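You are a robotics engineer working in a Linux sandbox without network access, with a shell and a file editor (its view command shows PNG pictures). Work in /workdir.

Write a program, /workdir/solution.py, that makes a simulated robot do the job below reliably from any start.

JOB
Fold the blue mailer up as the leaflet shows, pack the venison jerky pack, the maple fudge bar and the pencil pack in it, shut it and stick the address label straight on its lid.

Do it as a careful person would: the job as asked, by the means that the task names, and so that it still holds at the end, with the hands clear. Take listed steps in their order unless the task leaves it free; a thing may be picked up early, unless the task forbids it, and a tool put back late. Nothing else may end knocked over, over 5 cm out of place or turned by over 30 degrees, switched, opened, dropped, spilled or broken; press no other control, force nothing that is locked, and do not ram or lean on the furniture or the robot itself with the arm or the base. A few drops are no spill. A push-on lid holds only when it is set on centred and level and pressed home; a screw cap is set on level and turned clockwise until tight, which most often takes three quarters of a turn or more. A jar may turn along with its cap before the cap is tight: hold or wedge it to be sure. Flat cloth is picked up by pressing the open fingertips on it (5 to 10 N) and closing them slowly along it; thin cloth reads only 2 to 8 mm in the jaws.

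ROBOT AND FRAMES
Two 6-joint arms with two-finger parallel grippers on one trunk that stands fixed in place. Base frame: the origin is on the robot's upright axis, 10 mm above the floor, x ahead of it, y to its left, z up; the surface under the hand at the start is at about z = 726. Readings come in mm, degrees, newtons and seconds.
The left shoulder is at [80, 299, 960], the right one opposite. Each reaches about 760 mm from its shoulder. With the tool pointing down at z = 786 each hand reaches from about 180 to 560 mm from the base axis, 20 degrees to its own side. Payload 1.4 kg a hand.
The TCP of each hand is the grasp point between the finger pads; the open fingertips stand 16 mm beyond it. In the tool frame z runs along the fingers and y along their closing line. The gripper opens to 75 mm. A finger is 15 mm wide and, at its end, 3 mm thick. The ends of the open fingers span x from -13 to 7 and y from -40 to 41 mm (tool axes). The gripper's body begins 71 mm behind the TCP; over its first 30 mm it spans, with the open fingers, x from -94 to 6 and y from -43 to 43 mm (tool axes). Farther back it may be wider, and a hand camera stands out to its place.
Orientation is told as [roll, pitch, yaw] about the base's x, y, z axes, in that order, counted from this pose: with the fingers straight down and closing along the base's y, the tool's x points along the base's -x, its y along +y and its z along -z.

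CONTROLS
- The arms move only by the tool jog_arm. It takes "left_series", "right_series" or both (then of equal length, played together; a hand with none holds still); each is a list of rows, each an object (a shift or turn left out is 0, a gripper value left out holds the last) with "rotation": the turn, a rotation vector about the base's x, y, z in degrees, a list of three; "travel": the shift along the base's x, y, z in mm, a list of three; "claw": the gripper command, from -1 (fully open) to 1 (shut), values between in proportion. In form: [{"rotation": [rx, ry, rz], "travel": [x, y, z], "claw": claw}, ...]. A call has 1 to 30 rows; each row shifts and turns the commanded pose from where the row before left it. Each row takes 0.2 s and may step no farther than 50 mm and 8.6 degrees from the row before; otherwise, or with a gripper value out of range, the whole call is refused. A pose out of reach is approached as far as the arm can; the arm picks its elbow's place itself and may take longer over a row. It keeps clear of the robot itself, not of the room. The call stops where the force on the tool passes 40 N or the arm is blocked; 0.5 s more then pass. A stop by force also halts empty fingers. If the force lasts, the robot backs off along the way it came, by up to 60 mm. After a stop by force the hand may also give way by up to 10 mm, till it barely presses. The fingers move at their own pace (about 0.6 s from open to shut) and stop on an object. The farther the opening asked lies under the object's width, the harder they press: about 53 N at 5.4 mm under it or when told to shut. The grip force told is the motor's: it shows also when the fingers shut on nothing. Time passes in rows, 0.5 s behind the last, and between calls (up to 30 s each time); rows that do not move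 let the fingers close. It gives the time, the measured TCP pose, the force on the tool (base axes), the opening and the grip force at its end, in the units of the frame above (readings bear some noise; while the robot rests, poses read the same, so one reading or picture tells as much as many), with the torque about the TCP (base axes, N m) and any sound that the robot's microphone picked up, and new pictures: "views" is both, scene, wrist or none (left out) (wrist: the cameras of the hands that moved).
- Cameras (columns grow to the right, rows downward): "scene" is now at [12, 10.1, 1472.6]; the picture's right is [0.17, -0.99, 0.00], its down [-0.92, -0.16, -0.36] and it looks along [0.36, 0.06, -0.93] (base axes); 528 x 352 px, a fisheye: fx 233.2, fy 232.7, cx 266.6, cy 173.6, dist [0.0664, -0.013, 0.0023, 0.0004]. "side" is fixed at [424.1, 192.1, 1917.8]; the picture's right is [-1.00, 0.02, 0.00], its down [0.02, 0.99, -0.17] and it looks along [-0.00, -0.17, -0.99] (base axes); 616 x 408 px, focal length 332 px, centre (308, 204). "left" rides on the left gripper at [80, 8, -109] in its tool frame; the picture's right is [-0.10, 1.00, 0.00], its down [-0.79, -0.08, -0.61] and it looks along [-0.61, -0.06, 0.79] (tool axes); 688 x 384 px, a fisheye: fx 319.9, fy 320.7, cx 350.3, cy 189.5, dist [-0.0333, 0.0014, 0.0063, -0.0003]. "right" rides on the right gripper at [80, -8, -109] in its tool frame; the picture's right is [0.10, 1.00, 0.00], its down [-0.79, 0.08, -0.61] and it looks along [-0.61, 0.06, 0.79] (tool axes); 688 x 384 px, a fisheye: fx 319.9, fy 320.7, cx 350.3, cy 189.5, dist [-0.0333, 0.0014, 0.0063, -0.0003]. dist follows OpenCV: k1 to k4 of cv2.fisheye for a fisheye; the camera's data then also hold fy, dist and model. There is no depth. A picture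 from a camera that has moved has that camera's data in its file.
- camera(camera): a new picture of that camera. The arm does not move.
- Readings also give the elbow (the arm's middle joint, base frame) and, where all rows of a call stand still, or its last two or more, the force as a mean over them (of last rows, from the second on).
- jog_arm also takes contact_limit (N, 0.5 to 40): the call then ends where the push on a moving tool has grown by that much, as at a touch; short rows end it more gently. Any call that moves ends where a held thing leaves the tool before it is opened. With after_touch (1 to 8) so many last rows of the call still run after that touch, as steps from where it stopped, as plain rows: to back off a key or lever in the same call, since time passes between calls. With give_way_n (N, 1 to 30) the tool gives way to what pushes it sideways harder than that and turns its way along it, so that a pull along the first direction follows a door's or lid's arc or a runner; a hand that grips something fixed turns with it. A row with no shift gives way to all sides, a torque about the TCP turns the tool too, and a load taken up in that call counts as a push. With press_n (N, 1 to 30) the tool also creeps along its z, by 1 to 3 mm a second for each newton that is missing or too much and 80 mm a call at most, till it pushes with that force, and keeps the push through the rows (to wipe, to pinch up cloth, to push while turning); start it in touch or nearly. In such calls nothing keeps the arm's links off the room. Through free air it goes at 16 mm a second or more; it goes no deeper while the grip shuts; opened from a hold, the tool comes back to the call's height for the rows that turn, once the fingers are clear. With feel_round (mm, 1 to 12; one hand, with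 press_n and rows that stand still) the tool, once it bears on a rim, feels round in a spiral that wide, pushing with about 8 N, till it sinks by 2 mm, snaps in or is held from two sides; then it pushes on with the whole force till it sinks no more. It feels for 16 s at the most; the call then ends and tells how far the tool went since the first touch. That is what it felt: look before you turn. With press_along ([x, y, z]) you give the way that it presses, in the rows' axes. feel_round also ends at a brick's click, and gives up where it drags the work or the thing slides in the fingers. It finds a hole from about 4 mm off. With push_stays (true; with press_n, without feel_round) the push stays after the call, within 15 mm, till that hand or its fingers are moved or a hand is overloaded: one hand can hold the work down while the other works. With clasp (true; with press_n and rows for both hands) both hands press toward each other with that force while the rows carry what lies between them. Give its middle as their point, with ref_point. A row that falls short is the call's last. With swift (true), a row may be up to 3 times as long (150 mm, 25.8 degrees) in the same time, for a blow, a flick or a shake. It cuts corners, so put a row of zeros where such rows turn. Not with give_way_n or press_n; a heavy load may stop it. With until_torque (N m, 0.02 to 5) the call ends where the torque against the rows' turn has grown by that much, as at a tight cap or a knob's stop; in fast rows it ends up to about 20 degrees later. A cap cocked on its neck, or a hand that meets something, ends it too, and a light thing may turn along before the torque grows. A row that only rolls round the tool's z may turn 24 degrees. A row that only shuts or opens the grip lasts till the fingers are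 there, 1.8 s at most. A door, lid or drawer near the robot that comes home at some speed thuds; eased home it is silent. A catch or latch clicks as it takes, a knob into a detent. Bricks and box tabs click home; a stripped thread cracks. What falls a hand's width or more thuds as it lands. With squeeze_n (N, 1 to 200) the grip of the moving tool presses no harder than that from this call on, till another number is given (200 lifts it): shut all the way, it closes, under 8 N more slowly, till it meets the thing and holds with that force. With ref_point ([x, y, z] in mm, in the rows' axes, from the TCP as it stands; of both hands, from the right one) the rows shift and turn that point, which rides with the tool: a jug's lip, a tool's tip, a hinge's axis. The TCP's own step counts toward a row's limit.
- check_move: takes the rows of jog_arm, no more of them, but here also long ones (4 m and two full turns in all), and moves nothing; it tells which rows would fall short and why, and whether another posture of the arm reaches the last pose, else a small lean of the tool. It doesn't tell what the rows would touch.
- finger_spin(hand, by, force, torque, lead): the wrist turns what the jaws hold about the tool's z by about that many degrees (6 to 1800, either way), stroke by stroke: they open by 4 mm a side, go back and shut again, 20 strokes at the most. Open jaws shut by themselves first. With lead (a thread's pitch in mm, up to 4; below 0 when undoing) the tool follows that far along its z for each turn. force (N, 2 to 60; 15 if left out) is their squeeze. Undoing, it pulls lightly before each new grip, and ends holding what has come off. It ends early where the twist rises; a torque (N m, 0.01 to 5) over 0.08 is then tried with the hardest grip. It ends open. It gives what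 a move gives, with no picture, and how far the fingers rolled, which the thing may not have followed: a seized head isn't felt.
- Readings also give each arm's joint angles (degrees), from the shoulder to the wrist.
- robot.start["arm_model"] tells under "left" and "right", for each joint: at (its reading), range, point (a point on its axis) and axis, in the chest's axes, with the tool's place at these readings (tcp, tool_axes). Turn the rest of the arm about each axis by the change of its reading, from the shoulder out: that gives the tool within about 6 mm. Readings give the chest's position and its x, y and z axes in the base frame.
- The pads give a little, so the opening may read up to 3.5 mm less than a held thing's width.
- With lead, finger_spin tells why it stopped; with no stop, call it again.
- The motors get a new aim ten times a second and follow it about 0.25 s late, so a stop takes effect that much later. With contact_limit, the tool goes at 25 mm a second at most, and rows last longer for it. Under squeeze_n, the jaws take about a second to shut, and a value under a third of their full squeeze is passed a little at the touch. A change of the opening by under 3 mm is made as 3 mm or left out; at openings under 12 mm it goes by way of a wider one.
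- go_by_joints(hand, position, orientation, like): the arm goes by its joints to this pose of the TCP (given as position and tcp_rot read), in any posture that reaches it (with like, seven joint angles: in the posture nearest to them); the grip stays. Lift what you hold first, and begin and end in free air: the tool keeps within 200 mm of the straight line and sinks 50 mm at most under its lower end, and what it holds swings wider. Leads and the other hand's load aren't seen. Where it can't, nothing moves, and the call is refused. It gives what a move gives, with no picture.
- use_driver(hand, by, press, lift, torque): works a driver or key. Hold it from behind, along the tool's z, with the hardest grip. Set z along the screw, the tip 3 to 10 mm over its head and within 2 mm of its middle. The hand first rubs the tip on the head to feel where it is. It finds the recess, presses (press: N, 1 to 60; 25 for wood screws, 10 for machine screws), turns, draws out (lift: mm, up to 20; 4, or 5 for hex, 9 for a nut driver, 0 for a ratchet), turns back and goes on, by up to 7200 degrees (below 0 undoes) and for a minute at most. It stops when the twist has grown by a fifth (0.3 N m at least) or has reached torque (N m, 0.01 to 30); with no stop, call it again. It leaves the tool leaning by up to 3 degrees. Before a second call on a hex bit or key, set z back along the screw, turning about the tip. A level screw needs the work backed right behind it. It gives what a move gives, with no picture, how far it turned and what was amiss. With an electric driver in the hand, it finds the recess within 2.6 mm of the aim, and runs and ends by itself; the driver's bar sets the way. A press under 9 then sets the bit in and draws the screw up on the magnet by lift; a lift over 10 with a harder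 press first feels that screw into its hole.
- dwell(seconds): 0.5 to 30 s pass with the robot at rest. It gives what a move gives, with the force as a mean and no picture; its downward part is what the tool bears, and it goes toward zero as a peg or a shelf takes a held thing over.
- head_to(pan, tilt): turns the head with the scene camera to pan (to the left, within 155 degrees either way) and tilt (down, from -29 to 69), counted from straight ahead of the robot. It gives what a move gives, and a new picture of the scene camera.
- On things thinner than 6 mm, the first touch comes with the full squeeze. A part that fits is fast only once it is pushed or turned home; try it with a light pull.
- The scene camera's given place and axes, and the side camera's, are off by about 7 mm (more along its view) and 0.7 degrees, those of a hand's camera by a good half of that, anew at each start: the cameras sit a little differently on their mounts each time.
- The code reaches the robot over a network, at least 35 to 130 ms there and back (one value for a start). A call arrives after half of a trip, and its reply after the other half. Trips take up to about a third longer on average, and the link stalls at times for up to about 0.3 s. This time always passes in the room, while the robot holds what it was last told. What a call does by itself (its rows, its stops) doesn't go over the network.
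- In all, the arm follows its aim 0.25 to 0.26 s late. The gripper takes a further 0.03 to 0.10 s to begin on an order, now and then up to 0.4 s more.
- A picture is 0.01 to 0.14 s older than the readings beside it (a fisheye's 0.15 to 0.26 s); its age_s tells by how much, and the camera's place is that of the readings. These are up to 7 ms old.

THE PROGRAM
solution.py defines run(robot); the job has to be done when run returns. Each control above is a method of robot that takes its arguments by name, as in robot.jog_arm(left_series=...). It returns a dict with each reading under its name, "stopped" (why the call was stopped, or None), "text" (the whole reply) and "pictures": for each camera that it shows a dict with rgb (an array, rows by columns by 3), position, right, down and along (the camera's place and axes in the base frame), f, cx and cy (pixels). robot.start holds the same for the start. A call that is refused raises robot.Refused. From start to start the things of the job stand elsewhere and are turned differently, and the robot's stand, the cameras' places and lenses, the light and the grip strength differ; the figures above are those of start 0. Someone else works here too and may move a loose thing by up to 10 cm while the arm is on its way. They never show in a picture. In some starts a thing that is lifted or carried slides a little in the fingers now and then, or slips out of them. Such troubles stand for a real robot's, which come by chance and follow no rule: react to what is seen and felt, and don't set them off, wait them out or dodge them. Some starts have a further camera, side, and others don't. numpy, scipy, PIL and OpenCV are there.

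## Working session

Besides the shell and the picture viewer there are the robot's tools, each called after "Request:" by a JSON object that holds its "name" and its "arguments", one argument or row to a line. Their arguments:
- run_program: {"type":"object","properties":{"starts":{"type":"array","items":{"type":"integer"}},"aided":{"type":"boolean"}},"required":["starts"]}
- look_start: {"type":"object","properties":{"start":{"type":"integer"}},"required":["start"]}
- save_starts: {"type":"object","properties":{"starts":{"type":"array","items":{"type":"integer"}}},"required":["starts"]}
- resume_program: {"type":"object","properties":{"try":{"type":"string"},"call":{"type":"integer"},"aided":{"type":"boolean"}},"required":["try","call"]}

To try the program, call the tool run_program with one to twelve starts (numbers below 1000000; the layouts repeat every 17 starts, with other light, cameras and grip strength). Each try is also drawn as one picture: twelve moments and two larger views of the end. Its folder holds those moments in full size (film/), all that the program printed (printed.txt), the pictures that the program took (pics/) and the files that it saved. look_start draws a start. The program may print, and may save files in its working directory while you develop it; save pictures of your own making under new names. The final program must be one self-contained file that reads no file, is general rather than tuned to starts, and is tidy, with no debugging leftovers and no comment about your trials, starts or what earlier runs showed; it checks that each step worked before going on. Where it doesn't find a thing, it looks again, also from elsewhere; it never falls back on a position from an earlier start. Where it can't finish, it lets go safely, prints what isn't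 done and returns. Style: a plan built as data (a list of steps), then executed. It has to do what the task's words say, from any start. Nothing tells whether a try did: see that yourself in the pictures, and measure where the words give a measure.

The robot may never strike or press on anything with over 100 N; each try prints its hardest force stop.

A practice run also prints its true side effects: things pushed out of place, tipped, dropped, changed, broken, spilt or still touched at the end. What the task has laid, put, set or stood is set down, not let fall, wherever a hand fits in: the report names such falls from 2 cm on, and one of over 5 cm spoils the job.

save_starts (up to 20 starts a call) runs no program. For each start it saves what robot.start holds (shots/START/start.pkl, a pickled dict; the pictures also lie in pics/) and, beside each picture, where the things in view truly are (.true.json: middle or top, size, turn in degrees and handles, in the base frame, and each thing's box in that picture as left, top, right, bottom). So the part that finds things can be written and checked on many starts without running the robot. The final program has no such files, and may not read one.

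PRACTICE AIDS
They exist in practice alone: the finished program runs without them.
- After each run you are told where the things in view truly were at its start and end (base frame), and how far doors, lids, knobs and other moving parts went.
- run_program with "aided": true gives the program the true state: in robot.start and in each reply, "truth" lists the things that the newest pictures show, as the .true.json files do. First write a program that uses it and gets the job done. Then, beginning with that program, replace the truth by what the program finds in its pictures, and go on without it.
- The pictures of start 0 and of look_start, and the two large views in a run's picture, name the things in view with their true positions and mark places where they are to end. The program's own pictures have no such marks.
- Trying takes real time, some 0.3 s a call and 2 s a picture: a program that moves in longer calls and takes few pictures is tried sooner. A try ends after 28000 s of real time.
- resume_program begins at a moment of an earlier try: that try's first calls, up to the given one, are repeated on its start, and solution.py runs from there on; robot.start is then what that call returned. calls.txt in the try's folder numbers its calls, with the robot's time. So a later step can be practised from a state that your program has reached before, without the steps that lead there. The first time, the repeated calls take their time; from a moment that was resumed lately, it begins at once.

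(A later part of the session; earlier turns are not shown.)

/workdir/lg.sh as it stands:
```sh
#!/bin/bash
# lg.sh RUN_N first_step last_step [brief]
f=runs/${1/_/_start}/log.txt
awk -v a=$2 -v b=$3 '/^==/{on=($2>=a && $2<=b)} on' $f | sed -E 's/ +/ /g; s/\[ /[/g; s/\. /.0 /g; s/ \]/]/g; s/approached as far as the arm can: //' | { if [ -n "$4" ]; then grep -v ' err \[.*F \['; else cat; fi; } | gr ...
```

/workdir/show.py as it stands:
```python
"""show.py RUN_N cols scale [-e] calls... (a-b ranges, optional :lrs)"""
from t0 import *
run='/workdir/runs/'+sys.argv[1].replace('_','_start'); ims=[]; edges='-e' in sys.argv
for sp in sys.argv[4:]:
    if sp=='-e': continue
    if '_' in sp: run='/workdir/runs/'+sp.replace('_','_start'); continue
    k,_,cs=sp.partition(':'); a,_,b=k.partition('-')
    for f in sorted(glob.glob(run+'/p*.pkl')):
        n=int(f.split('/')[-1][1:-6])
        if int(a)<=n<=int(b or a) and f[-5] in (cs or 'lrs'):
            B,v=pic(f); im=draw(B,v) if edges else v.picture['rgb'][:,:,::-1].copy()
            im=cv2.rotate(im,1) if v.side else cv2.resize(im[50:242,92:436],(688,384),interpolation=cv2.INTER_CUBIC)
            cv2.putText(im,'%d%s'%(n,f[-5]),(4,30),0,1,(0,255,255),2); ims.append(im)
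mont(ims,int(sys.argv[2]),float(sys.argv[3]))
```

```bash
cd /workdir && cat src/f_plan.py
```

```text
# ---------------------------------------------------------------- the acts of each step

go, fly, haul, bear_down, grip, take, release = verbs("move travel haul bear_down grip take release")
peek, sight, look_for, listen, arrived, holds = verbs("peek sight look_for listen arrived holds")
calibrate, expect, either, until, note = verbs("calibrate expect either until note")
ONE_CARD, ONE_LABEL = (0.7, 9), (0.15, 3)


def pause(side, seconds):
    return Aim(side, rows=round(5 * seconds))


def swing(hinge, flat, up=UP):
    """Places on a flap that turns about its hinge from `flat` toward `up`, or `behind` it."""
    def place(angle, radius, behind=0.0):
        c, s = np.cos(angle * RAD), np.sin(angle * RAD)
        return hinge + np.multiply(flat, radius * c + behind * s) + np.multiply(up, radius * s - behind * c)

    return place


def sweep(start, end, pitch):
    return np.linspace(start, end, int(np.ceil(abs(end - start) / pitch)) + 1)


def press(side, place, force):
    return go(Aim(side, place + 7 * UP), Aim(side, place, pace=4), Aim(side, push=down(force)))


def hold_down(side, place, force):
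    return [press(side, place, 0), bear_down(side, force)]


def over(side, place, job):
    """A shut hand above the place where it is to hold the mailer down.  Near the robot it stands more upright."""
    lean = np.interp(job.belief.frame.to_base(place)[0], [330, 390], [0, 15])
    return Aim(side, place + 80 * UP, hold_rot(0, lean, side * 22), 0, TIP)


def lift_off(side, place, rise=80):
    return go(Aim(side, push=NO_PUSH), Aim(side, place + rise * UP))


def pinch_up(side, part, place, outward, rot, finger, job, creep=0):
    """Press one fingertip down by a crease, catch the flap's edge with the other, and rock it up.
    Where the flap nearly fills the jaws, they land with room to its edge and creep toward the crease."""
    width, lean, outward = 2 * abs(finger[1]), (3.4, 4.5, 2.4)[job.attempts % 3], np.array(outward)
    creeping = [press(side, place, 4), go(Aim(side, place - creep * outward, rows=3), Aim(side, push=down(22)))]
    return [fly(Aim(side, place + 45 * UP, rot(lean), width, finger)), peek(side),
            *(creeping if creep else [press(side, place, 22)]),
            go(Aim(side, place - max(creep, 2) * outward, jaws=width - 18), pause(side, 1.2),
               Aim(side, rot=rot(-2), rows=18), squeeze_n=9),
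            go(Aim(side, rot=rot(-35)), pause(side, 4)), expect({part: 20}),
            go(Aim(side, jaws=OPEN, rows=3), Aim(side, rot=rot(-10), push=NO_PUSH),
               Aim(side, place + 4 * outward + 50 * UP), squeeze_n=200)]


def front_edge(farthest):
    """Balls where the edge of the front wall and its ears passes on the way up to this angle."""
    return np.array([(*swing([side * u, -59, 1.5], [0, -1, 0])(angle, radius), 3)
                     for side in SIDES for u, radius in ((40, 72), (124, 70), (150, 55)) for angle in sweep(0, farthest, 5)])


def start_front(job):
    """The hands take turns from attempt to attempt, where both have room."""
    first = (RIGHT, LEFT)[job.attempts % 2]
    return [either(*[pinch_up(side, "front", [side * u, -61, 2.5], [0, -1, 0], partial(hold_rot, side * 90),
                              [0, -side * 37.5, 16], job, creep=4) for u in (75, -75) for side in (first, -first)])]


def push_front(side, job):
    """Push the wall far over, so that it springs back to upright."""
    wall, hold, now = swing([side * 70, -59, 1.5], [0, -1, 0]), [-side * 38, 45, 3], job.belief.angle("front")

    def pushing(angle):
        rot = rot_y(side * 25) @ hold_rot(side * 90, np.interp(angle, [20, 90], [4, 0]))
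        return Aim(side, wall(angle, 70, 1) - 15 * UP, rot, OPEN, [0, side * 37.5, 16], [0, 2.5 + angle / 30, 0], rows=3)

    first = np.clip(now - 15, 20, 80)
    entry = pushing(first).at + [0, -12, -4]
    return [fly(pushing(first)._replace(at=entry + 55 * UP), over(-side, hold, job)), peek(LEFT, RIGHT),
            *hold_down(-side, hold, 29),
            go(Aim(side, entry, pace=12), Aim(side, entry + [0, 12, 0], push=[0, 3, 0], pace=4),
               *map(pushing, sweep(first, 90, 10))),
            go(*[Aim(side, wall(a, 59, 1.5), push=wall(a, 1.5, -7) - wall(a, 0)) for a in sweep(100, 155, 10)],
               pause(side, 5)),
            expect({"front": 89, ("front ear", LEFT): -18, ("front ear", RIGHT): -18}),
            go(*[Aim(side, wall(a, 59, 1.5), push=NO_PUSH) for a in sweep(150, 85, 20)], Aim(side, wall(82, 110))),
            lift_off(-side, hold)]


def fold_front(job):
    return [either(push_front(RIGHT, job), push_front(LEFT, job))]


def fold_front_ear(side, job):
    part, hold = ("front ear", side), [-side * 82, 95, 3]
    tilt = rot_x(90 - job.belief.angle("front"))
    ear, now = swing([side * 95, -59, 1.5] + tilt @ (43.5 * UP), [side, 0, 0], [0, 1, 0]), job.belief.angle(part)

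    def holding(angle, rise=0, **more):
        return Aim(side, ear(angle, 35) + rise * UP, hold_rot(side * (max(angle, 12) - 90)), **more)

    first = max(now, 12)
    return [fly(holding(now, 65, jaws=56 if now < 30 else 30, point=TIP), over(-side, hold, job)), peek(LEFT, RIGHT),
            *hold_down(-side, hold, 29), go(holding(now, pace=20)),
            go(holding(first, jaws=14, rows=4)), grip([side], 12, ONE_CARD, "the ear"),
            go(*map(holding, sweep(first, 144, 6)), pause(side, 5)), expect({part: 87}),
            go(*map(holding, sweep(138, 90, 6)), Aim(side, jaws=20, rows=2), holding(90, 65), squeeze_n=200),
            lift_off(-side, hold)]


def start_back_ear(side, job):
    return pinch_up(side, ("back ear", side), [side * 86, 85, 2.5], [side, 0, 0],
                    lambda lean: rot_y(side * lean) @ hold_rot(0, 24), [6, side * 35, 16], job)


def fold_back_ear(side, job):
    part, hold = ("back ear", side), [-side * 55, 80, 3]
    ear, first = swing([side * 95, 85, 1.5], [side, 0, 0]), np.clip(job.belief.angle(part) - 15, 20, 80)
    rot = rot_y(side * 10) @ hold_rot(0, 20)

    def pushing(angle):
        return Aim(side, ear(angle, 50 + (angle - 20) / 18, 1) - 11 * UP, rot, 60, [6, -side * 30, 16])

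    entry = pushing(first).at + [side * 14, 0, -2.7]
    return [fly(pushing(first)._replace(at=entry + 45 * UP), over(-side, hold, job)), peek(LEFT, RIGHT),
            *hold_down(-side, hold, 23),
            go(Aim(side, entry, pace=12), Aim(side, entry - [side * 13, 0, 0], pace=6), *map(pushing, sweep(first, 90, 10))),
            go(*[Aim(side, ear(a, 43)) for a in sweep(100, 150, 10)], pause(side, 5)), expect({part: 88}),
            go(*[Aim(side, ear(a, 43, 1.5)) for a in sweep(140, 80, 20)], Aim(side, [side * 110, 85, 100])),
            lift_off(-side, hold)]


def crank(side, angle, lean, rise=0, **more):
    """A hand at a back ear, by which it turns the back wall."""
    place = swing([side * 95, 59, 1.5], [0, 1, 0])(angle + 40, 46)
    return Aim(side, place + rise * np.array([0, -0.3, 1]), hold_rot(0, lean), **more)


def take_crank(side, angle, lean):
    return [fly(crank(side, angle, lean, 55, jaws=34, point=TIP)), peek(side),
            go(crank(side, angle, lean, pace=15)), grip([side], 200, ONE_CARD, "the back ear")]


def at_wall(side, u, z, lean=None, jaws=None, **more):
    """A hand in the middle of a side wall, its wrist leaning outward."""
    return Aim(side, np.array([side * u, -4, z]), None if lean is None else rot_y(side * lean) @ hold_rot(0, 30), jaws, **more)


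def has_clicked(job):
    return job.clicks >= 2


def is_seated(side, job):
    return has_clicked(job) and ("pressed home", side) in job.facts


def seat_tabs(side):
    """Squeeze the inner wall's foot over its slots, ease the grip, and press on the wall's top with the palm."""
    def pressing(force):
        return go(Aim(side, jaws=15), Aim(side, point=PALM, push=down(force)), pause(side, 0.8), Aim(side, push=NO_PUSH),
                  squeeze_n=200)

    def seating(lean, force):
        return [go(at_wall(side, 91, 16, 0, 18, point=TIP, pace=10), pause(side, 0.2), at_wall(side, 95, 14, 0, 0),
                   pause(side, 0.6), at_wall(side, 96, 14, lean, rows=3), pause(side, 0.6)),
                go(at_wall(side, 98, 9, rows=2), Aim(side, point=PALM, push=down(force)), pause(side, 1.6),
                   Aim(side, push=down(4)), squeeze_n=5),
                pressing(force)]

    return [until(has_clicked, seating(-4, 22), seating(-6, 27), seating(-2, 30), seating(-5, 30)),
            go(at_wall(side, 96, 9, -3, 18, point=TIP, rows=2)), pressing(20), note(("pressed home", side))]


def leave_wall(side):
    return go(Aim(side, point=TIP, push=NO_PUSH, rows=3), Aim(side, jaws=30), at_wall(side, 95, 110, 0))


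def roll_wall(side, meanwhile=()):
    """With a finger under the flap: raise the outer wall, bend the rest over the ears, and press the tabs home."""
    outer, inner = swing([98, 0, 1.5], [1, 0, 0]), swing([98, 0, 74.5], UP, [-1, 0, 0])

    def straddle(inside, outside=None, spread=1.0, **more):
        across = spread * np.array([65, -37.5]) if outside is None else np.subtract(outside, inside)
        jaws = min(norm(across), OPEN)
        return at_wall(side, *(inside + unit(across) * jaws / 2), np.arctan2(-across[1], across[0]) / RAD, jaws, **more)

    return [go(*[at_wall(side, *outer(angle, 130)[::2], pace=12) for angle in sweep(20, 50, 10)],
               *[at_wall(side, *outer(angle, 128)[::2], 30, pace=15) for angle in sweep(60, 97, 10)]),
            expect({("outer", side): 90}), listen(),
            go(at_wall(side, *inner(30, 52)[::2], pace=3), pause(side, 1.6)),
            go(*[straddle(inner(30, 50)[::2], spread=share, rows=2) for share in sweep(0.16, 1, 0.17)],
               straddle(inner(45, 52)[::2], pace=3), pause(side, 1.6)),
            go(*[straddle(inner(angle, 52)[::2], pace=5) for angle in (60, 75)]), *meanwhile,
            expect({("ridge", side): 90, ("inner", side): 90, ("front ear", side): 90, ("back ear", side): 90}),
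            go(straddle((44, 72), (104, 42), pace=5), straddle((47, 50), (99, 34), pace=6),
               straddle((58, 28), (99, 24), pace=6), straddle((68, 15), (100, 15), pace=6), pause(side, 0.4)),
            *seat_tabs(side), leave_wall(side)]


def flap_is_raised(job):
    return job.belief.angle(("outer", LEFT)) > 3.5


def fold_left_wall(job):
    """The hands crank the back wall up by turns.  The right one keeps hold of it,
    and lifts the blank so that the left one gets under the side flap."""
    now = job.belief.angle("back")
    taken = 55 if now < 35 else min(now, 86)

    def holding(angle, **more):
        return crank(RIGHT, angle, angle - min(taken, 50), **more)

    def reaching_under(lift, roll):
        lifted = holding(92, pace=12, push=NO_PUSH)
        return [fly(at_wall(LEFT, 275, 30, 40, 0, point=TIP)), peek(LEFT, HEAD),
                go(lifted._replace(at=lifted.at + lift * UP, rot=rot_y(roll) @ lifted.rot)),
                go(at_wall(LEFT, 265, 12, 40, pace=15), at_wall(LEFT, 228, 11, pace=15), at_wall(LEFT, 229, 18),
                   holding(86, pace=12), Aim(RIGHT, push=down(8))),
                holds(RIGHT, ONE_CARD, "the back ear"), expect({("outer", LEFT): 9, "back": 86}), peek(LEFT, HEAD)]

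    taking = take_crank(RIGHT, taken, taken - min(taken, 50))
    folding = [go(*map(holding, sweep(taken, 92, 5))), expect({"back": 90}),
               until(flap_is_raised, reaching_under(45, 4), reaching_under(55, 7), reaching_under(65, 10)),
               *roll_wall(LEFT, [go(holding(91, push=down(12)))]),
               go(Aim(RIGHT, push=NO_PUSH, rows=3), Aim(RIGHT, jaws=14, rows=2), holding(91, rise=65))]
    if now >= 35:
        return taking + folding
    raising = [crank(LEFT, angle, 7 + angle - now) for angle in sweep(now, taken, 5)]
    leaving = go(Aim(LEFT, jaws=30, rows=3), crank(LEFT, taken, 40, 55), Aim(LEFT, [-150, -5, 110], hold_rot(0, 25, -20)))
    return [*take_crank(LEFT, now, 7), go(*raising), expect({"back": taken}), *taking,
            haul([raising[-1], holding(taken)], [leaving, *folding])]


def fold_right_wall(job):
    """The left hand tips the box by its left wall so that the right gets under its flap."""
    return [fly(at_wall(LEFT, 95, 105, 0, 34, point=TIP), at_wall(RIGHT, 266, 60, 30, 0, point=TIP)), peek(LEFT, RIGHT),
            go(at_wall(LEFT, 95, 35, pace=20)), grip([LEFT], 200, (5, 13), "the left wall"),
            go(at_wall(LEFT, 103, 37, 14), at_wall(RIGHT, 255, 50), at_wall(RIGHT, 215, 50, pace=15),
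               [at_wall(RIGHT, 220, 48), at_wall(LEFT, 95, 35, 0, rows=12)], Aim(LEFT, push=down(15))),
            *roll_wall(RIGHT), leave_wall(LEFT)]


def press_tabs(side, job):
    return [fly(at_wall(side, 93, 105, 0, 40, point=TIP)), peek(side), go(at_wall(side, 88, 16, pace=15)),
            *seat_tabs(side), leave_wall(side)]


def nearer_hand(frame):
    return LEFT if frame.origin[1] > 0 else RIGHT


def approach(thing, aim, frame, nearest):
    """Come near a thing, and find it anew on the way."""
    return [fly(backed(aim, 120), frame=frame), sight(aim.side, thing),
            go(backed(aim, nearest), pause(aim.side, 0.4), frame=frame), sight(aim.side, thing)]


def slide(pack, start, distance, job):
    """Put the fingertips down on a pack or behind it, and slide it sideways."""
    frame = job.places[pack]
    aim, _ = job.easiest([Aim(nearer_hand(frame), np.array(start), rot_z(flip) @ hold_rot(0, lean), 55, CORNER)
                          for lean in (10, 25, 35, 45) for flip in (0, 180)], frame, 40)
    slid = aim._replace(at=aim.at + [0, distance, 0])
    return [fly(aim._replace(at=aim.at + 40 * UP), frame=frame), sight(aim.side, pack),
            go(aim._replace(pace=8), slid._replace(pace=6), slid._replace(at=slid.at + [0, -distance / 3, 40]), frame=frame),
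            look_for(pack)]


def stack_height(job):
    return CARD + sum(pack.size[2] for pack in PACKS if pack in job.facts)


def grip_widths(pack):
    return pack.size[1] - 8, pack.size[1] + 8


def lay_in(pack, aim, job):
    """Bring the pack in low over a side wall and put it on the stack, with the wrist leaning away from the open lid."""
    side = aim.side
    laid = Aim(side, np.array([0, 7, stack_height(job) + aim.at[2] + 5]),
               hold_rot(side * 90, 12, side * np.arcsin(abs(aim.rot[0, 2])) / RAD), point=TIP)
    still_held = holds(side, grip_widths(pack), f"the {pack.name}")
    return [fly(laid._replace(at=np.array([side * 190, -25, 118])), load=[(x, 0, 12, 24) for x in (-40, 0, 40)], room=18),
            still_held, peek(-side, HEAD), go(laid._replace(at=np.array([0, 3, 118]))), still_held,
            go(raised(laid, 12, pace=15)), still_held, go(laid._replace(pace=4)),
            release(Aim(side, jaws=pack.size[1] + 9, rows=4)), go(backed(laid, 20, pace=8), backed(laid, 120 - laid.at[2]))]


def showing_inside(pack, view, job):
    """The places in the mailer's frame at which the pack shows on top of the stack, if enough of it does."""
    frame, (length, width, height) = job.belief.frame, pack.size
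    colour, shown = view.from_above(pack_colour(view, pack), job.belief.table + stack_height(job) + height)
    places = frame.to_local(MAP[(colour > 0) & shown & region(frame, [-86, -55], [86, 55])])[:, :2]
    return places if len(places) * MAP_PITCH ** 2 > 0.3 * length * width else places[:0]


def lay_anew(pack, places, job):
    """Pick up a pack that has slipped into the box, and set it down properly."""
    u, v = np.clip(cv2.minAreaRect(np.float32(places))[0], [-45, -4], [45, 10])
    side, mailer = RIGHT if u > 10 else LEFT, job.belief.frame
    aim, foot = Aim(side, 4 * UP, hold_rot(side * 90, 10 + 0.4 * v, side * 10), point=TIP), np.array([u, v, stack_height(job)])
    found = aim._replace(at=foot + aim.at)
    return [fly(raised(found, 110, jaws=pack.size[1] + 20)), peek(-side, HEAD), go(raised(found, 40), found._replace(pace=7)),
            take(pack, aim, Frame(mailer.to_base(foot), mailer.yaw), 6, grip_widths(pack)),
            go(raised(found, 25, pace=7), raised(found, 125 - foot[2])), *lay_in(pack, aim, job)]


def pack_in(pack, job):
    if job.taken:
        return lay_in(job.taken.thing, job.taken.aim, job)
    for some, view in itertools.product(PACKS, job.views or ()):
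        if some not in job.facts and view.side == HEAD and len(places := showing_inside(some, view, job)):
            return lay_anew(some, places, job)
    if pack not in job.places:
        return [look_for(pack)]
    frame, width = job.places[pack], pack.size[1]
    side = nearer_hand(frame)
    aim, spare = job.easiest(
        [Aim(side, (4 + abs(front) / 2) * UP, rot_z(flip) @ hold_rot(side * 90, front, side * along), width + 22, TIP)
         for front in (0, 5, -5, 10, -10) for along in (10, 20) for flip in (0, 180)], frame)
    toward = np.sign(frame.to_local(shoulder(side))[1])
    far = spare < 6 and norm((frame.origin - shoulder(side))[:2]) > 520
    for other in [other for other in PACKS if other != pack and other in job.places and other not in job.facts]:
        half = np.divide(other.size, 2)
        u, v, _ = frame.to_local(job.places[other].to_base(lattice(-half, half, 8))).T
        if (crowding := v[(abs(u) < 18) & (abs(v) < width / 2 + 15)]).size:
            return slide(pack, [0, 0, 9], -35 * np.sign(crowding.mean()), job)
        if far and np.any((abs(u) < 60) & (abs(v - 65 * toward) < 45)):
            return pack_in(other, job)
    if far or frame.origin[2] > job.belief.table + TRAY_HEIGHT:  # the same push tips over one that stands on edge
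        return slide(pack, [0, -toward * (width / 2 + 12), 7], 70 * toward, job)
    return [*approach(pack, aim, frame, 30), go(backed(aim, 25, rows=2), aim._replace(pace=7), frame=frame),
            arrived(side, -UP, 5 if job.attempts < 3 else 20), take(pack, aim, frame, 6, grip_widths(pack)),
            go(backed(aim, 25, jaws=0, pace=7), backed(aim, 110, jaws=0), frame=frame),
            *lay_in(pack, aim, job)]


def is_packed(pack, job):
    """Note the packs that were set down and show inside the box; the next one laid in will hide them.
    One that has slipped in counts only when it cannot be picked up again."""
    for some in PACKS:
        settled = not job.taken and (some in job.set_down or job.attempts > 5)
        if settled and any(len(showing_inside(some, view, job)) for view in job.views):
            job.facts.add(some)
    return pack in job.facts


LID_HINGE = np.array([0, 59, 74.5])


def on_lid(u, lid, radius, above=0.0):
    return swing(LID_HINGE + [u, 0, 0], UP, [0, -1, 0])(lid, radius, above)


def on_tuck(lid, tuck, radius, above=0.0):
    return swing(on_lid(0, lid, 114.5), UP, [0, -1, 0])(lid + tuck, radius, above)


def at_tuck(place, lean=15, **more):
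    """The corner of the shut right fingertip, at a place beside the thumb notch."""
    return Aim(RIGHT, np.add(place, [30, 0, 0]), hold_rot(90, lean, 30), 0, CORNER, **more)


def at_wing(side, fold, lid, out=48, high=66, **more):
    place = swing([side * 87, 0, high], [side, 0, 0], [0, -1, 0])(fold, out)
    return Aim(side, LID_HINGE + rot_x(lid) @ place, rot_x(lid) @ rot_z(side * (90 - fold)) @ hold_rot(0, 29), point=TIP, **more)


def leave_wing(side):
    return go(at_wing(side, 92, 45, jaws=12, rows=3), at_wing(side, 92, 45, 50, 100), Aim(side, [side * 125, -40, 115]),
              Aim(side, [side * 190, -30, 165], hold_rot(side * 20, 30)))


def lower_lid(job):
    """Fold both wings and lead them into the box.  The right hand then takes over
    at the tuck flap and holds the lid down till its crease has set."""
    lid, folds = min(job.belief.angle("lid"), 45), {side: job.belief.angle(("wing", side)) for side in SIDES}

    def wings(share, lid, **more):
        return [at_wing(side, now + share * (92 - now), lid, **more) for side, now in folds.items()]

    def pressing(lid, above=2, **more):
        return at_tuck(on_tuck(lid, 0, 38 if job.belief.angle("tuck") < 12 else -10, above), **more)

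    return [fly(*wings(0, lid, out=80, high=120, jaws=34)), peek(LEFT, RIGHT),
            go(wings(0, lid, pace=12)), grip(SIDES, 200, ONE_CARD, "the lid's wing"),
            go(*[wings(0, angle) for angle in sweep(lid, 0, 5)], *[wings(share, 0) for share in sweep(0, 1, 0.045)],
               wings(1, 0, rows=8)),
            expect({("wing", side): 90 for side in SIDES}),
            go(*[wings(1, angle) for angle in sweep(0, 45, 3)]), expect({"lid": 60}),
            leave_wing(RIGHT),
            go(at_tuck([110, -45, 205]), pressing(45, 16), pressing(45, pace=8)),
            leave_wing(LEFT),
            go(*map(pressing, sweep(50, 90, 5)), pause(RIGHT, 5)), go(*map(pressing, sweep(85, 40, 5)))]


PIN = np.array([-95, 15, 76])


def pin_box(aim):
    """Pin the box down by its left wall, with the right hand at the aim."""
    return [fly(Aim(LEFT, PIN + [-25, 0, 50], hold_rot(0, 0, -20), 0, TIP), aim), peek(LEFT, RIGHT),
            *hold_down(LEFT, PIN, 26)]


UNPIN = go(Aim(LEFT, push=NO_PUSH), Aim(LEFT, PIN + [-25, 0, 50]))


def crease_tuck(job):
    """Press the lid flat and bend the tuck flap over the front wall's edge."""
    lid, tuck, bent = job.belief.angle("lid"), job.belief.angle("tuck"), swing([0, -60, 74], [0, -1, 0], -UP)
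    return [*pin_box(at_tuck(on_tuck(lid, tuck, 42, 30))),
            go(*[at_tuck(on_tuck(angle, tuck, 42, 2), pace=12) for angle in sweep(lid, 88, 6)],
               *[at_tuck(bent(angle, 42, 5), 15 + angle / 4, pace=8) for angle in sweep(max(tuck, 10), 50, 10)],
               pause(RIGHT, 4)),
            expect({"lid": 70, "tuck": 27}),
            go(at_tuck(bent(25, 50, 5), 20), at_tuck([0, -150, 70], 20, pace=12)), UNPIN]


def arch_lid(job, u, nearest):
    """Push the flap's edge toward the lid's hinge, so that flap and lid arch up."""
    edge = on_tuck(job.belief.angle("lid"), job.belief.angle("tuck"), 66) - LID_HINGE
    reach, bearing = norm(edge), np.arctan2(-edge[1], edge[2]) / RAD

    def pushing(radius, **more):
        angle = np.interp(radius, [128, max(reach - 10, 130)], [80.5, bearing])
        return at_tuck(on_lid(u, angle, radius) - [0, 1, 11], np.clip(angle - 65, -5, 22), **more)

    return [*pin_box(pushing(reach + 30)),
            go(pushing(reach + 8), *[pushing(radius, pace=4, push=[0, 3, 0]) for radius in sweep(reach - 3, nearest, 8)],
               pause(RIGHT, 3))]


def curl_tuck(job):
    return [*arch_lid(job, -40, 118), expect({"lid": 68, "tuck": 47}),
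            go(pause(RIGHT, 2), at_tuck([-40, -135, 80], push=NO_PUSH, pace=10)), UNPIN]


def shutting(lid, above=3, **more):
    """The left fingertip on the lid, in line with the right one so that the two do not turn the box."""
    return Aim(LEFT, on_lid(-8, lid, 82, above), hold_rot(0, 0, -33), 0, TIP, **more)


def close_lid(start):
    return [go(*[shutting(angle, pace=5) for angle in sweep(start, 90, 5)], Aim(LEFT, push=down(12)), pause(LEFT, 3)),
            expect({"lid": 91, "tuck": 89}), lift_off(LEFT, shutting(90).at, 60)]


def tuck_in(job):
    """Push the flap's edge back over the front wall and wedge it there with the
    fingertip, down which it slides into the box as the left hand presses the lid."""
    way = unit(np.array([0, -1, -3]))

    def has_slid(job):
        return job.has_arrived(LEFT, way, 7)

    return [*arch_lid(job, 0, 106), expect({"lid": 55, "tuck": 112}), arrived(RIGHT, [0, 1, 0], 9),
            go(at_tuck([0, -46, 62], 20, pace=5), at_tuck([0, -49, 60], 20, push=NO_PUSH)), arrived(RIGHT, [0, 1, 0], 5),
            go(Aim(LEFT, push=NO_PUSH), Aim(LEFT, [-115, 20, 110]), shutting(0)._replace(at=[-115, 25, 160]),
               shutting(26), shutting(34), shutting(44, pace=8), shutting(53, pace=4),
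               *[shutting(angle, pace=3, push=8 * way) for angle in (58, 62, 66)], pause(LEFT, 0.6)),
            until(has_slid, *[[go(Aim(LEFT, push=force * way, rows=3), pause(LEFT, 0.6))] for force in (12, 16)]),
            arrived(LEFT, way, 10), expect({"lid": 68}),
            go([at_tuck([0, -54, 82], 20, pace=5), shutting(72, push=down(8))],
               at_tuck([0, -78, 100], 20), at_tuck([40, -90, 140], 20)),
            *close_lid(75)]


def press_lid(job):
    lid = job.belief.angle("lid")
    return [fly(shutting(lid, 45)), peek(LEFT), *close_lid(lid - 5)]


def peel_label(aim, frame):
    """Bend the end that overhangs the feeder up with one finger, pinch it, and peel the label off."""
    end = swing(np.array([0, -14, 0]), [0, -1, 0])

    def raising(angle, jaws, **more):
        return aim._replace(at=end(angle, 28) + rot_x(30) @ [0, jaws / 2 + 1, -16], **more)

    return [*approach(LABEL, aim, frame, 60),
            go(aim._replace(pace=15), *[raising(angle, aim.jaws, pace=4) for angle in (0, 18, 36)],
               raising(60, 0, rows=3)._replace(jaws=24), pause(aim.side, 0.4), frame=frame),
            take(LABEL, aim, frame, 200, ONE_LABEL),
            go(*[Aim(aim.side, [0, v, z], pace=3) for v, z in ((-18, 19), (-10, 29), (0, 54), (0, 100))], frame=frame)]


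def lay_label(aim):
    """Lower the label till its far end lies on the lid, pin that end, let go, and press the rest down."""
    side, spots = aim.side, [np.array([LABEL_U, v, 76]) for v in (30, 0, -30)]

    def holding(v, z, lean=30, **more):
        return Aim(side, [LABEL_U, v, z], rot_x(lean) @ aim.rot, point=aim.point, **more)

    return [fly(holding(-30, 180, 15), load=[(-25, 0, 50, 45)]),
            fly(Aim(-side, [-side * 90, 10, 140], hold_rot(-side * 90, 0, -side * 30), 0, CORNER)),
            holds(side, ONE_LABEL, "the label"), peek(-side),
            go(holding(-21, 121), holding(-23, 102, pace=4), holding(-26, 90, pace=3)),
            go(Aim(-side, spots[0] + 25 * UP)), press(-side, spots[0], 8),
            release(holding(-26, 93, jaws=12, rows=4)),
            go(holding(-70, 103, pace=4), holding(-85, 125), holding(-85, 150, 15)._replace(at=[side * 140, -70, 150])),
            *[some for last, spot in zip(spots, spots[1:]) for some in (
                lift_off(-side, last, 20), press(-side, spot, 8), go(pause(-side, 0.6)))],
            lift_off(-side, spots[-1], 60)]


def stick_label(job):
    if job.taken:
        return lay_label(job.taken.aim)
    if LABEL not in job.places:
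        return [look_for(LABEL)]
    frame = job.places[LABEL]
    side = nearer_hand(frame)
    aim, _ = job.easiest([Aim(side, np.array([0, -50, -2]), hold_rot(-side * 90, 30, side * tilt), 40, [-8, 0, 16])
                          for tilt in (35, 28, 42, 20, 12)], frame, 130)
    return peel_label(aim, frame) + lay_label(aim)


def is_labelled(job):
    frame = job.belief.frame
    where, yaws = region(frame, [-55, -20], [55, 20]), frame.yaw + np.arange(-24, 25, 8)
    labels = [find_label(view, job.belief.table + LABEL_LEVEL, where, yaws) for view in job.views]
    return any(label and abs(wrap(label.yaw - frame.yaw)) < 10 for label in labels)


LABEL_U = 20
UPRIGHT, SHUT = (82, 98), {"lid": (85, 100), "tuck": (70, 125)}
WINGS_IN = Step("lead the lid's wings into the box", lower_lid, {"lid": (32, 100), **{("wing", side): (72, 150) for side in SIDES}})
FLAP_IN = Step("tuck the flap in", tuck_in, {"lid": (72, 100), "tuck": (75, 125)}, rests_on=[WINGS_IN])
PLAN = [
    Step("find the blank and learn the arms' errors", lambda job: [calibrate()], test=lambda job: "calibrated" in job.facts),
    Step("lift the front wall's edge", start_front, {"front": (10, 120)}, sweeps=front_edge(40)),
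    Step("fold the front wall up", fold_front, {"front": (82, 105), **{("front ear", side): (-60, 120) for side in SIDES}},
         sweeps=front_edge(90)),
    *[Step(f"fold the {NAME[side]} front ear in", partial(fold_front_ear, side), {("front ear", side): (70, 110)})
      for side in (RIGHT, LEFT)],
    *[step for side in (RIGHT, LEFT) for step in (
        Step(f"lift the {NAME[side]} back ear's edge", partial(start_back_ear, side), {("back ear", side): (10, 120)}),
        Step(f"fold the {NAME[side]} back ear in", partial(fold_back_ear, side), {("back ear", side): (70, 110)}))],
    Step("fold the back wall and the left wall", fold_left_wall, {"back": UPRIGHT, ("outer", LEFT): UPRIGHT}),
    Step("click the left wall's two tabs home", partial(press_tabs, LEFT), test=partial(is_seated, LEFT), vital=False),
    Step("fold the right wall", fold_right_wall, {("outer", RIGHT): UPRIGHT}),
    Step("click the right wall's two tabs home", partial(press_tabs, RIGHT), test=partial(is_seated, RIGHT), vital=False),
    *[Step(f"pack the {pack.name}", partial(pack_in, pack), test=partial(is_packed, pack)) for pack in PACKS],
    WINGS_IN,
    Step("crease the tuck flap", crease_tuck, {"lid": (30, 100), "tuck": (14, 140)}, rests_on=[WINGS_IN]),
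    Step("bend the tuck flap farther", curl_tuck, {"lid": (30, 100), "tuck": (33, 140)}, vital=False),
    FLAP_IN,
    Step("press the lid shut", press_lid, SHUT, rests_on=[WINGS_IN, FLAP_IN]),
    Step("stick the address label on the lid", stick_label, test=is_labelled),
    Step("leave the lid shut", press_lid, SHUT, rests_on=[WINGS_IN, FLAP_IN]),
]


def run(robot):
    for step in Job(robot).perform(PLAN):
        print("Not done:", step.name)
```

```bash
cd /workdir && python3 show.py 091_2004 2 1 326-326:l 329-329:s; ls; ls runs 2>/dev/null | tail -3; cat st.py; cat pk.py; cat tl.py
```

```text
__pycache__
all.sh
cal.pkl
clut.py
dry.py
ed.py
exp
fake.py
fit0.py
fit1.py
fit2.py
fit3.py
fitc.py
fitc0.py
fitk.py
hand.py
ins.py
kin.py
lab.py
lay.py
lg.sh
mk.py
mk.sh
mont.py
pics
pk.py
plan_pic.py
py
reach.py
res.sh
runs
shots
show.py
sl.py
sm.py
solution.py
sr.py
src
st.py
start0
t0.py
t1.py
t2.py
t3.py
t4.py
t5.py
t6.py
t7.py
t8.py
t9.py
t9b.py
tl.py
tp.py
tp2.py
tq.py
tray_chk.py
v
v_.py
vis0.py
zoom.py
091_start2016
091_start2018
091_start2025
"""offline job from a saved state"""
import runpy,glob,pickle,numpy as np,os
G={}; exec(compile(open('/workdir/solution.py').read(),'/workdir/solution.py','exec'),G); G['log']=print; G['print']=print; globals().update({k:v for k,v in G.items() if k[:2]!='__'})
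def load(run,step,i=0):
    f=sorted(glob.glob(f'/workdir/runs/{run.replace("_","_start")}/state_{step:02d}_*.pkl'))[i]
    J=G['_Job']; job=J.__new__(J); job.belief=Belief(None); job.arms={s:Arm.__new__(Arm) for s in SIDES}; job.views=None
    restore(job,pickle.load(open(f,'rb')))
    def play(rows,**k):
        for row in rows:
            for s,r in row.items(): a=job.arms[s]; a.wanted=r; a.reading=r.reading; a.pose=forward(s,r.reading)[:2]; a.opening=r.jaws; job.trace.append((s,r.reading,a.pose[0]))
    job.play=play; job.trace=[]; job.peek=job.sight=job.holds=lambda *a:None
    return job
def why(job,acts,frame=None):
    F=frame or job.belief.frame; print(' frame',F.origin,round(F.yaw))
    for side, shapes, tcps, rots, balls, owners in Needs(acts).hands:
        b=placed(balls,F.origin,F.axes); q,m=inverse(side,F.to_base(tcps),F.axes@rots); c=job.clutter.distance(b[:,:3])-b[:,3]; g=body_gaps(b); L=np.array([job.belief.leeway(side,*x) for x in zip(q,shapes)])
        print('  ',side,'margin',round(m.min()),np.int32(q[m.argmin()]),'clutter',round(c.min()),np.int32(balls[c.argmin()]),'body',round(g.min()),np.int32(balls[g.argmin()]),'leeway',L.min(0))
def dry(k,step,i=0):
    os.system(f'rm -f /workdir/runs/dry_start0; ln -s /tmp/dry/{k} /workdir/runs/dry_start0'); j=load('dry_0',step,i); os.remove('/workdir/runs/dry_start0'); return j
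"""audit of pack/label perception and carry routes on saved runs"""
import os; os.environ['OMP_NUM_THREADS']=os.environ['OPENBLAS_NUM_THREADS']='1'
from tl import *
from multiprocessing import Pool
def last_views(j,d,n):
    fs=[f for f in sorted(glob.glob(d+'/p*.pkl')) if int(f.split('/')[-1][1:-6])<=n][-3:]
    return [pickle.load(open(f,'rb')) for f in fs]
def one(d):
    r=d[5:].replace('_start','_'); o=[]; hs=[]
    try: j=load(r,13)
    except IndexError: return ''
    for f in sorted(glob.glob(d+'/p*.pkl')):
        p=pickle.load(open(f,'rb'))
        if p['step'] not in (13,14,15) or p['side']==RIGHT: continue
        v=toview(j,p)
        for k in PACKS:
            F=j.spot(k,v); t=p['T'][k.name]
            if F and F.origin[2]>j.belief.table+20 and np.linalg.norm(np.subtract(t['centre'],p['T']['blue mailer']['centre']))>110: o.append('edge:%s:%s'%(k.name[:3],f[-10:-4]))
    for s in (13,14,15,16):
        try: j=load(r,s)
        except IndexError: continue
        j.views=[toview(j,p) for p in last_views(j,d,j.n)]
        for k in PACKS:
            if k not in j.facts and any(len(showing_inside(k,v,j)) for v in j.views): o.append('false in %d %s'%(s,k.name[:3]))
        if s<16:
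            j.grip=j.arrived=lambda *a:None; acts=PLAN[s].acts(j); K=[i for i,a in enumerate(acts) if 'load' in a.options]
            if K:
                sp=Needs(acts).spare(j.belief.frame,j); j.carry_out(acts[:K[0]]); j.arms[LEFT].opening=42; j.trace.clear(); j.carry_out(acts[K[0]:K[0]+1]); hs.append('%d/%d'%(max(t[2][2] for t in j.trace)-j.belief.table,sp))
        if s>13:
            top=max((k for k in PACKS if k in j.facts),key=lambda k:j.T[k.name]['centre'][2]); j.facts.discard(top)
            a=[len(showing_inside(top,v,j))*16/top.size[0]/top.size[1] for v in j.views]
            if a[1]<.5: o.append('weak %d %s'%(s,np.round(a,1)))
    if glob.glob(d+'/state_21*'):
        j=load(r,21); j.views=[toview(j,p) for p in last_views(j,d,j.n)]
        if is_labelled(j): o.append('label early')
        P=last_views(j,d,9999); j.belief.mean=P[0]['mean']; j.views=[toview(j,p) for p in P]
        if not is_labelled(j): o.append('label missed')
    return ' '.join([r,*hs,*o])
with Pool(2) as p: print(*p.map(one,sorted(glob.glob('runs/'+sys.argv[1]+'_start*'))),sep=' | ')
from st import *
import sys
def toview(j,p):
    v=View(p['side'],p['picture'],p['reading'],p['push'],p['cast']); j.belief.place(v); v.mask_robot(p['balls']); return v
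def headview(r):
    j=load(r,1); d='runs/'+r.replace('_','_start')
    fs=[f for f in sorted(glob.glob(d+'/p*_s.pkl')) if int(f.split('/')[-1][1:-6])<j.n-4]
    p=pickle.load(open(fs[-1],'rb')); return j,toview(j,p),p
def inner(fn,*a):
    L={}
    def tr(fr,ev,arg):
        if fr.f_code is fn.__code__ and ev=='return': L.update(fr.f_locals)
    sys.setprofile(tr)
    try: fn(*a)
    finally: sys.setprofile(None)
    return L
if __name__=='__main__':
    rows=[]
    for r in sys.argv[1:]:
        j,v,p=headview(r); L=inner(table_layout,v,j.belief)
        m=np.zeros(L['rgb'].shape,np.uint8); m[L['top']]=60; m[L['things']]=(0,200,0); m[L['printed']]=(0,0,255); m[L['feeder']]=(255,0,0)
        h=np.dstack([np.uint8(np.minimum(L['heights']*5,255))]*3)
        rows.append(np.hstack([x[::-1,::-1] for x in (np.uint8(L['rgb'][...,::-1]),m,h)]))
    cv2.imwrite('v/a.png',cv2.resize(np.vstack(rows),None,fx=1.4,fy=1.4))
```

View /workdir/v/a.png

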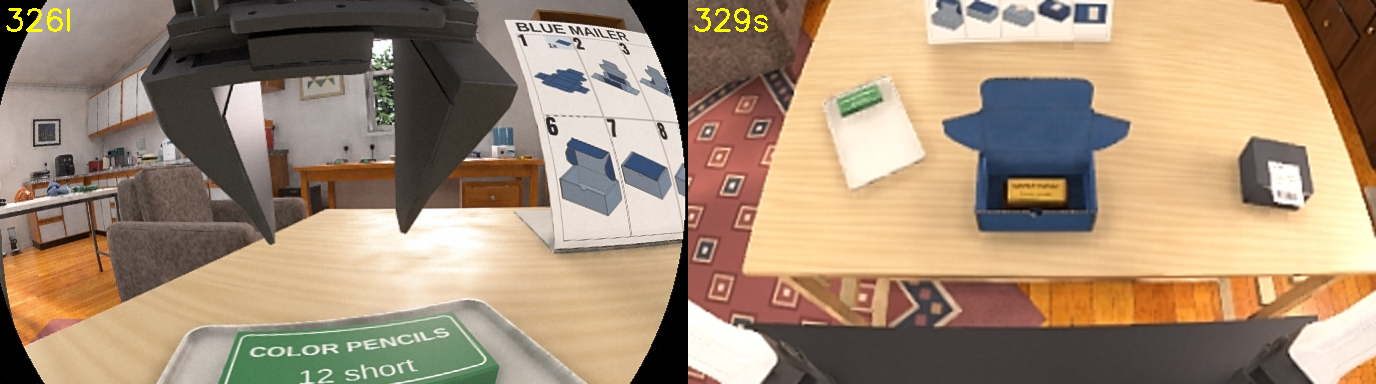

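```bash
cd /workdir && ls -d /tmp/src_* ; for d in $(ls -d /tmp/src_08*); do echo $d; sed -n '/^def slide/,/^def stack_height/p' $d/f_plan.py; done | head -90; ./lg.sh 091_2015 15 15 b | cut -c1-200; ./lg.sh 091_2010 13 15 b | cut -c1-160
```

```text
/tmp/src_065
/tmp/src_082
/tmp/src_083
/tmp/src_087
/tmp/src_091
/tmp/src_082
def slide(pack, start, distance, job):
    """Put the fingertips down on a pack or behind it, and slide it sideways."""
    frame = job.places[pack]
    aim, _ = job.easiest([Aim(nearer_hand(frame), np.array(start), rot_z(flip) @ hold_rot(0, lean), 55, CORNER)
                          for lean in (10, 25, 35, 45) for flip in (0, 180)], frame, 40)
    slid = aim._replace(at=aim.at + [0, distance, 0])
    return [fly(aim._replace(at=aim.at + 40 * UP), frame=frame), sight(aim.side, pack),
            go(aim._replace(pace=8), slid._replace(pace=6), slid._replace(at=slid.at + [0, -distance / 3, 40]), frame=frame),
            look_for(pack)]


def lay_in(pack, aim, job):
    """Put the pack on the stack, with the wrist leaning away from the open lid."""
    side, (_, width, height) = aim.side, pack.size
    level = CARD + height * len(job.facts.intersection(PACKS))
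    laid = Aim(side, np.array([0, 7, level + aim.at[2] + 5]),
               hold_rot(side * 90, 12, side * np.arcsin(abs(aim.rot[0, 2])) / RAD), point=TIP)
    return [fly(backed(laid, 125 - level), load=[(x, 0, 12, 24) for x in (-40, 0, 40)]),
            holds(side, (width - 8, width + 8), f"the {pack.name}"), peek(-side, HEAD),
            go(backed(laid, 15, pace=15), laid._replace(pace=4)), release(Aim(side, jaws=width + 9, rows=4)),
            go(backed(laid, 20, pace=8), backed(laid, 110 - level))]


def pack_in(pack, job):
    if job.taken:
        return lay_in(*job.taken, job)
    if pack not in job.places:
        return [look_for(pack)]
    frame, width = job.places[pack], pack.size[1]
    side = nearer_hand(frame)
    aim, spare = job.easiest(
        [Aim(side, (3 + abs(front) / 2) * UP, rot_z(flip) @ hold_rot(side * 90, front, side * along), width + 22, TIP)
         for front in (0, 5, -5, 10, -10) for along in (10, 20) for flip in (0, 180)], frame)
    toward = np.sign(frame.to_local(shoulder(side))[1])
    far = spare < 6 and norm((frame.origin - shoulder(side))[:2]) > 520
    for other in [other for other in PACKS if other != pack and other in job.places and other not in job.facts]:
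        half = np.divide(other.size, 2)
        u, v, _ = frame.to_local(job.places[other].to_base(lattice(-half, half, 8))).T
        if (crowding := v[(abs(u) < 18) & (abs(v) < width / 2 + 15)]).size:
            return slide(pack, [0, 0, 9], -35 * np.sign(crowding.mean()), job)
        if far and np.any((abs(u) < 60) & (abs(v - 65 * toward) < 45)):
            return pack_in(other, job)
    if far:
        return slide(pack, [0, -toward * (width / 2 + 12), 7], 70 * toward, job)
    return [*approach(pack, aim, frame), go(backed(aim, 25), aim._replace(pace=7), frame=frame), arrived(side, -UP, 5),
            take(pack, aim, 6, (width - 8, width + 8)),
            go(backed(aim, 25, jaws=0, pace=7), backed(aim, 110, jaws=0), frame=frame),
            *lay_in(pack, aim, job)]


def is_packed(pack, job):
    """Note the packs that show inside the box; the next one laid in will hide them."""
    inside = region(job.belief.frame, [-86, -55], [86, 55])
    for some, view in itertools.product(PACKS, job.views):
        colour, shown = view.from_above(pack_colour(view, some), job.belief.table + 30)
        if (colour * shown * inside).sum() * MAP_PITCH ** 2 > 0.3 * some.size[0] * some.size[1]:
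            job.facts.add(some)
    return pack in job.facts


LID_HINGE = np.array([0, 59, 74.5])


def on_lid(u, lid, radius, above=0.0):
    return swing(LID_HINGE + [u, 0, 0], UP, [0, -1, 0])(lid, radius, above)


def on_tuck(lid, tuck, radius, above=0.0):
    return swing(on_lid(0, lid, 114.5), UP, [0, -1, 0])(lid + tuck, radius, above)


def at_tuck(place, lean=15, **more):
    """The corner of the shut right fingertip, at a place beside the thumb notch."""
    return Aim(RIGHT, np.add(place, [30, 0, 0]), hold_rot(90, lean, 30), 0, CORNER, **more)


def at_wing(side, fold, lid, out=48, high=66, **more):
    place = swing([side * 87, 0, high], [side, 0, 0], [0, -1, 0])(fold, out)
    return Aim(side, LID_HINGE + rot_x(lid) @ place, rot_x(lid) @ rot_z(side * (90 - fold)) @ hold_rot(0, 29), point=TIP, **more)


def leave_wing(side):
    return go(at_wing(side, 92, 45, jaws=12, rows=3), at_wing(side, 92, 45, 50, 100), Aim(side, [side * 125, -40, 115]),
              Aim(side, [side * 190, -30, 165], hold_rot(side * 20, 30)))


def lower_lid(job):
    """Fold both wings and lead them into the box.  The right hand then takes over
    at the tuck flap and holds the lid down till its crease has set."""
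== 15 pack the pencil pack call 322 t631
 spare 85 lying 146
 324 spot penci l None
 327 spot venis s None
 327 spot maple s [10.8 -3.6 -1.7]
 327 spot penci s [-0.9 -2.2 -1.0]
 327 spot addre s [4.2 -2.8 -0.2]
!! pack the pencil pack: the pencil pack is not where it was
 335 inspect 0.94 [399.5 -61.3 733.6 -92.4] err [0.5 -1.3 -0.4 -0.4] fit 0.97
== 15 pack the pencil pack call 335 t658
 spare 85 lying 146
 337 spot penci l [2.3 1.6 -6.1]
 338 penc[609, 329, 746] y-100 t0
 341 spot venis s None
 341 spot maple s [11.9 -4.3 0.1]
 341 spot penci s [-0.8 -1.7 -1.0]
 341 spot addre s [4.2 -2.8 -0.2]
 347 inspect 0.94 [399.6 -61.7 733.6 -92.4] err [0.6 -1.7 -0.4 -0.4] fit 0.97
== 15 pack the pencil pack call 347 t687
 spare 51 lying 146
 349 spot penci l [-3.3 0.5 -1.0]
 351 spot penci l [-1.5 -0.6 -0.8]
 353 penc[628, 326, 746] y-101 t0
!! pack the pencil pack: the left hand does not hold the pencil pack
 356 trea[583, 319, 738] y-93 t0 penc[631, 326, 746] y-100 t0
 363 inspect 0.94 [399.9 -61.4 733.6 -92.3] err [0.9 -1.4 -0.4 -0.3] fit 0.96
== 15 pack the pencil pack call 363 t712
 spare 52 lying 146
 365 spot penci l [-2.6 0.9 -0.6]
 367 spot penci l [-0.0 -2.4 -0.3]
 369 penc[631, 326, 747] y-100 t0
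 371 penc[613, 346, 847] y-100 t1
 372 penc[382, 130, 855] y-92 t2
 374 peek [398.8 -61.7 733.6 -92.4] err [-0.2 -1.7 -0.4 -0.4] fit 0.96
 375 penc[400, -62, 851] y-92 t2
 376 penc[405, -59, 794] y-92 t3
 377 penc[406, -58, 782] y-92 t3
 378 penc[406, -58, 777] y-92 t0
 385 inspect 0.94 [399.8 -61.8 733.6 -92.4] err [0.8 -1.8 -0.4 -0.4] fit 0.96
== 13 pack the venison jerky pack call 277 t550
 spare 58 lying 125
 279 spot maple l [-1.7 2.8 -0.4]
 281 spot maple l [-2.4 2.4 -0.2]
 283 mapl[577, 417, 749] y110 t0
 285 mapl[561, 432, 856] y110 t0
 286 mapl[417, 247, 855] y80 t7
 288 peek [409.2 55.3 735.1 -99.6] err [-1.8 1.3 -1.9 0.4] fit 0.96
 289 mapl[412, 54, 856] y79 t7
 290 mapl[416, 53, 765] y80 t7 blue[411, 54, 739] y-100 t0
 291 mapl[416, 54, 751] y80 t7
 292 mapl[416, 54, 748] y80 t0 blue[411, 54, 738] y-99 t0
 293 blue[410, 54, 738] y-99 t0
 299 inspect 0.93 [408.2 55.4 735.1 -99.3] err [-1.8 1.4 -1.9 -0.3] fit 0.91
== 13 pack the venison jerky pack call 299 t580
 spare 85 lying 125
 301 spot venis l [4.1 3.3 -8.5]
 302 veni[596, 436, 749] y105 t0
 305 spot venis s [-3.4 1.6 -3.1]
 305 spot maple s [-2.5 2.3 -0.2]
 305 spot penci s [-2.8 1.4 -2.8]
 305 spot addre s [-0.2 0.5 -0.4]
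 311 inspect 0.93 [408.4 55.7 735.1 -99.3] err [-1.6 1.7 -1.9 -0.3] fit 0.92
== 13 pack the venison jerky pack call 311 t609
 spare 58 lying 124
 313 spot venis l [-2.3 2.5 -0.4]
 315 spot venis l [-2.4 1.3 -0.2]
 317 veni[598, 436, 749] y104 t0
 319 veni[572, 449, 855] y104 t1
 320 veni[415, 244, 855] y80 t2
 322 peek [408.0 56.0 735.1 -99.3] err [-2.0 2.0 -1.9 -0.3] fit 0.96
 323 veni[412, 50, 855] y80 t2
 324 veni[416, 52, 780] y80 t2
 325 veni[416, 53, 768] y80 t2
 326 veni[416, 53, 764] y80 t0
 333 inspect 0.93 [408.3 55.7 735.1 -99.3] err [-1.7 1.7 -1.9 -0.3] fit 0.93
== 15 pack the pencil pack call 333 t639
 spare 58 lying 124
 335 spot penci l [-2.4 2.6 -0.1]
 337 spot penci l [-3.3 4.7 -0.0]
 341 penc[508, 372, 857] y109 t0
 342 penc[414, 244, 858] y-99 t11
 345 peek [408.1 55.9 735.1 -99.3] err [-1.9 1.9 -1.9 -0.3] fit 0.95
 346 penc[410, 51, 860] y-100 t12
 347 penc[414, 52, 797] y-99 t11
 348 penc[414, 52, 785] y-99 t11
 349 penc[415, 52, 780] y-99 t0
 356 inspect 0.93 [408.2 55.4 735.1 -99.3] err [-1.8 1.4 -1.9 -0.3] fit 0.92
```

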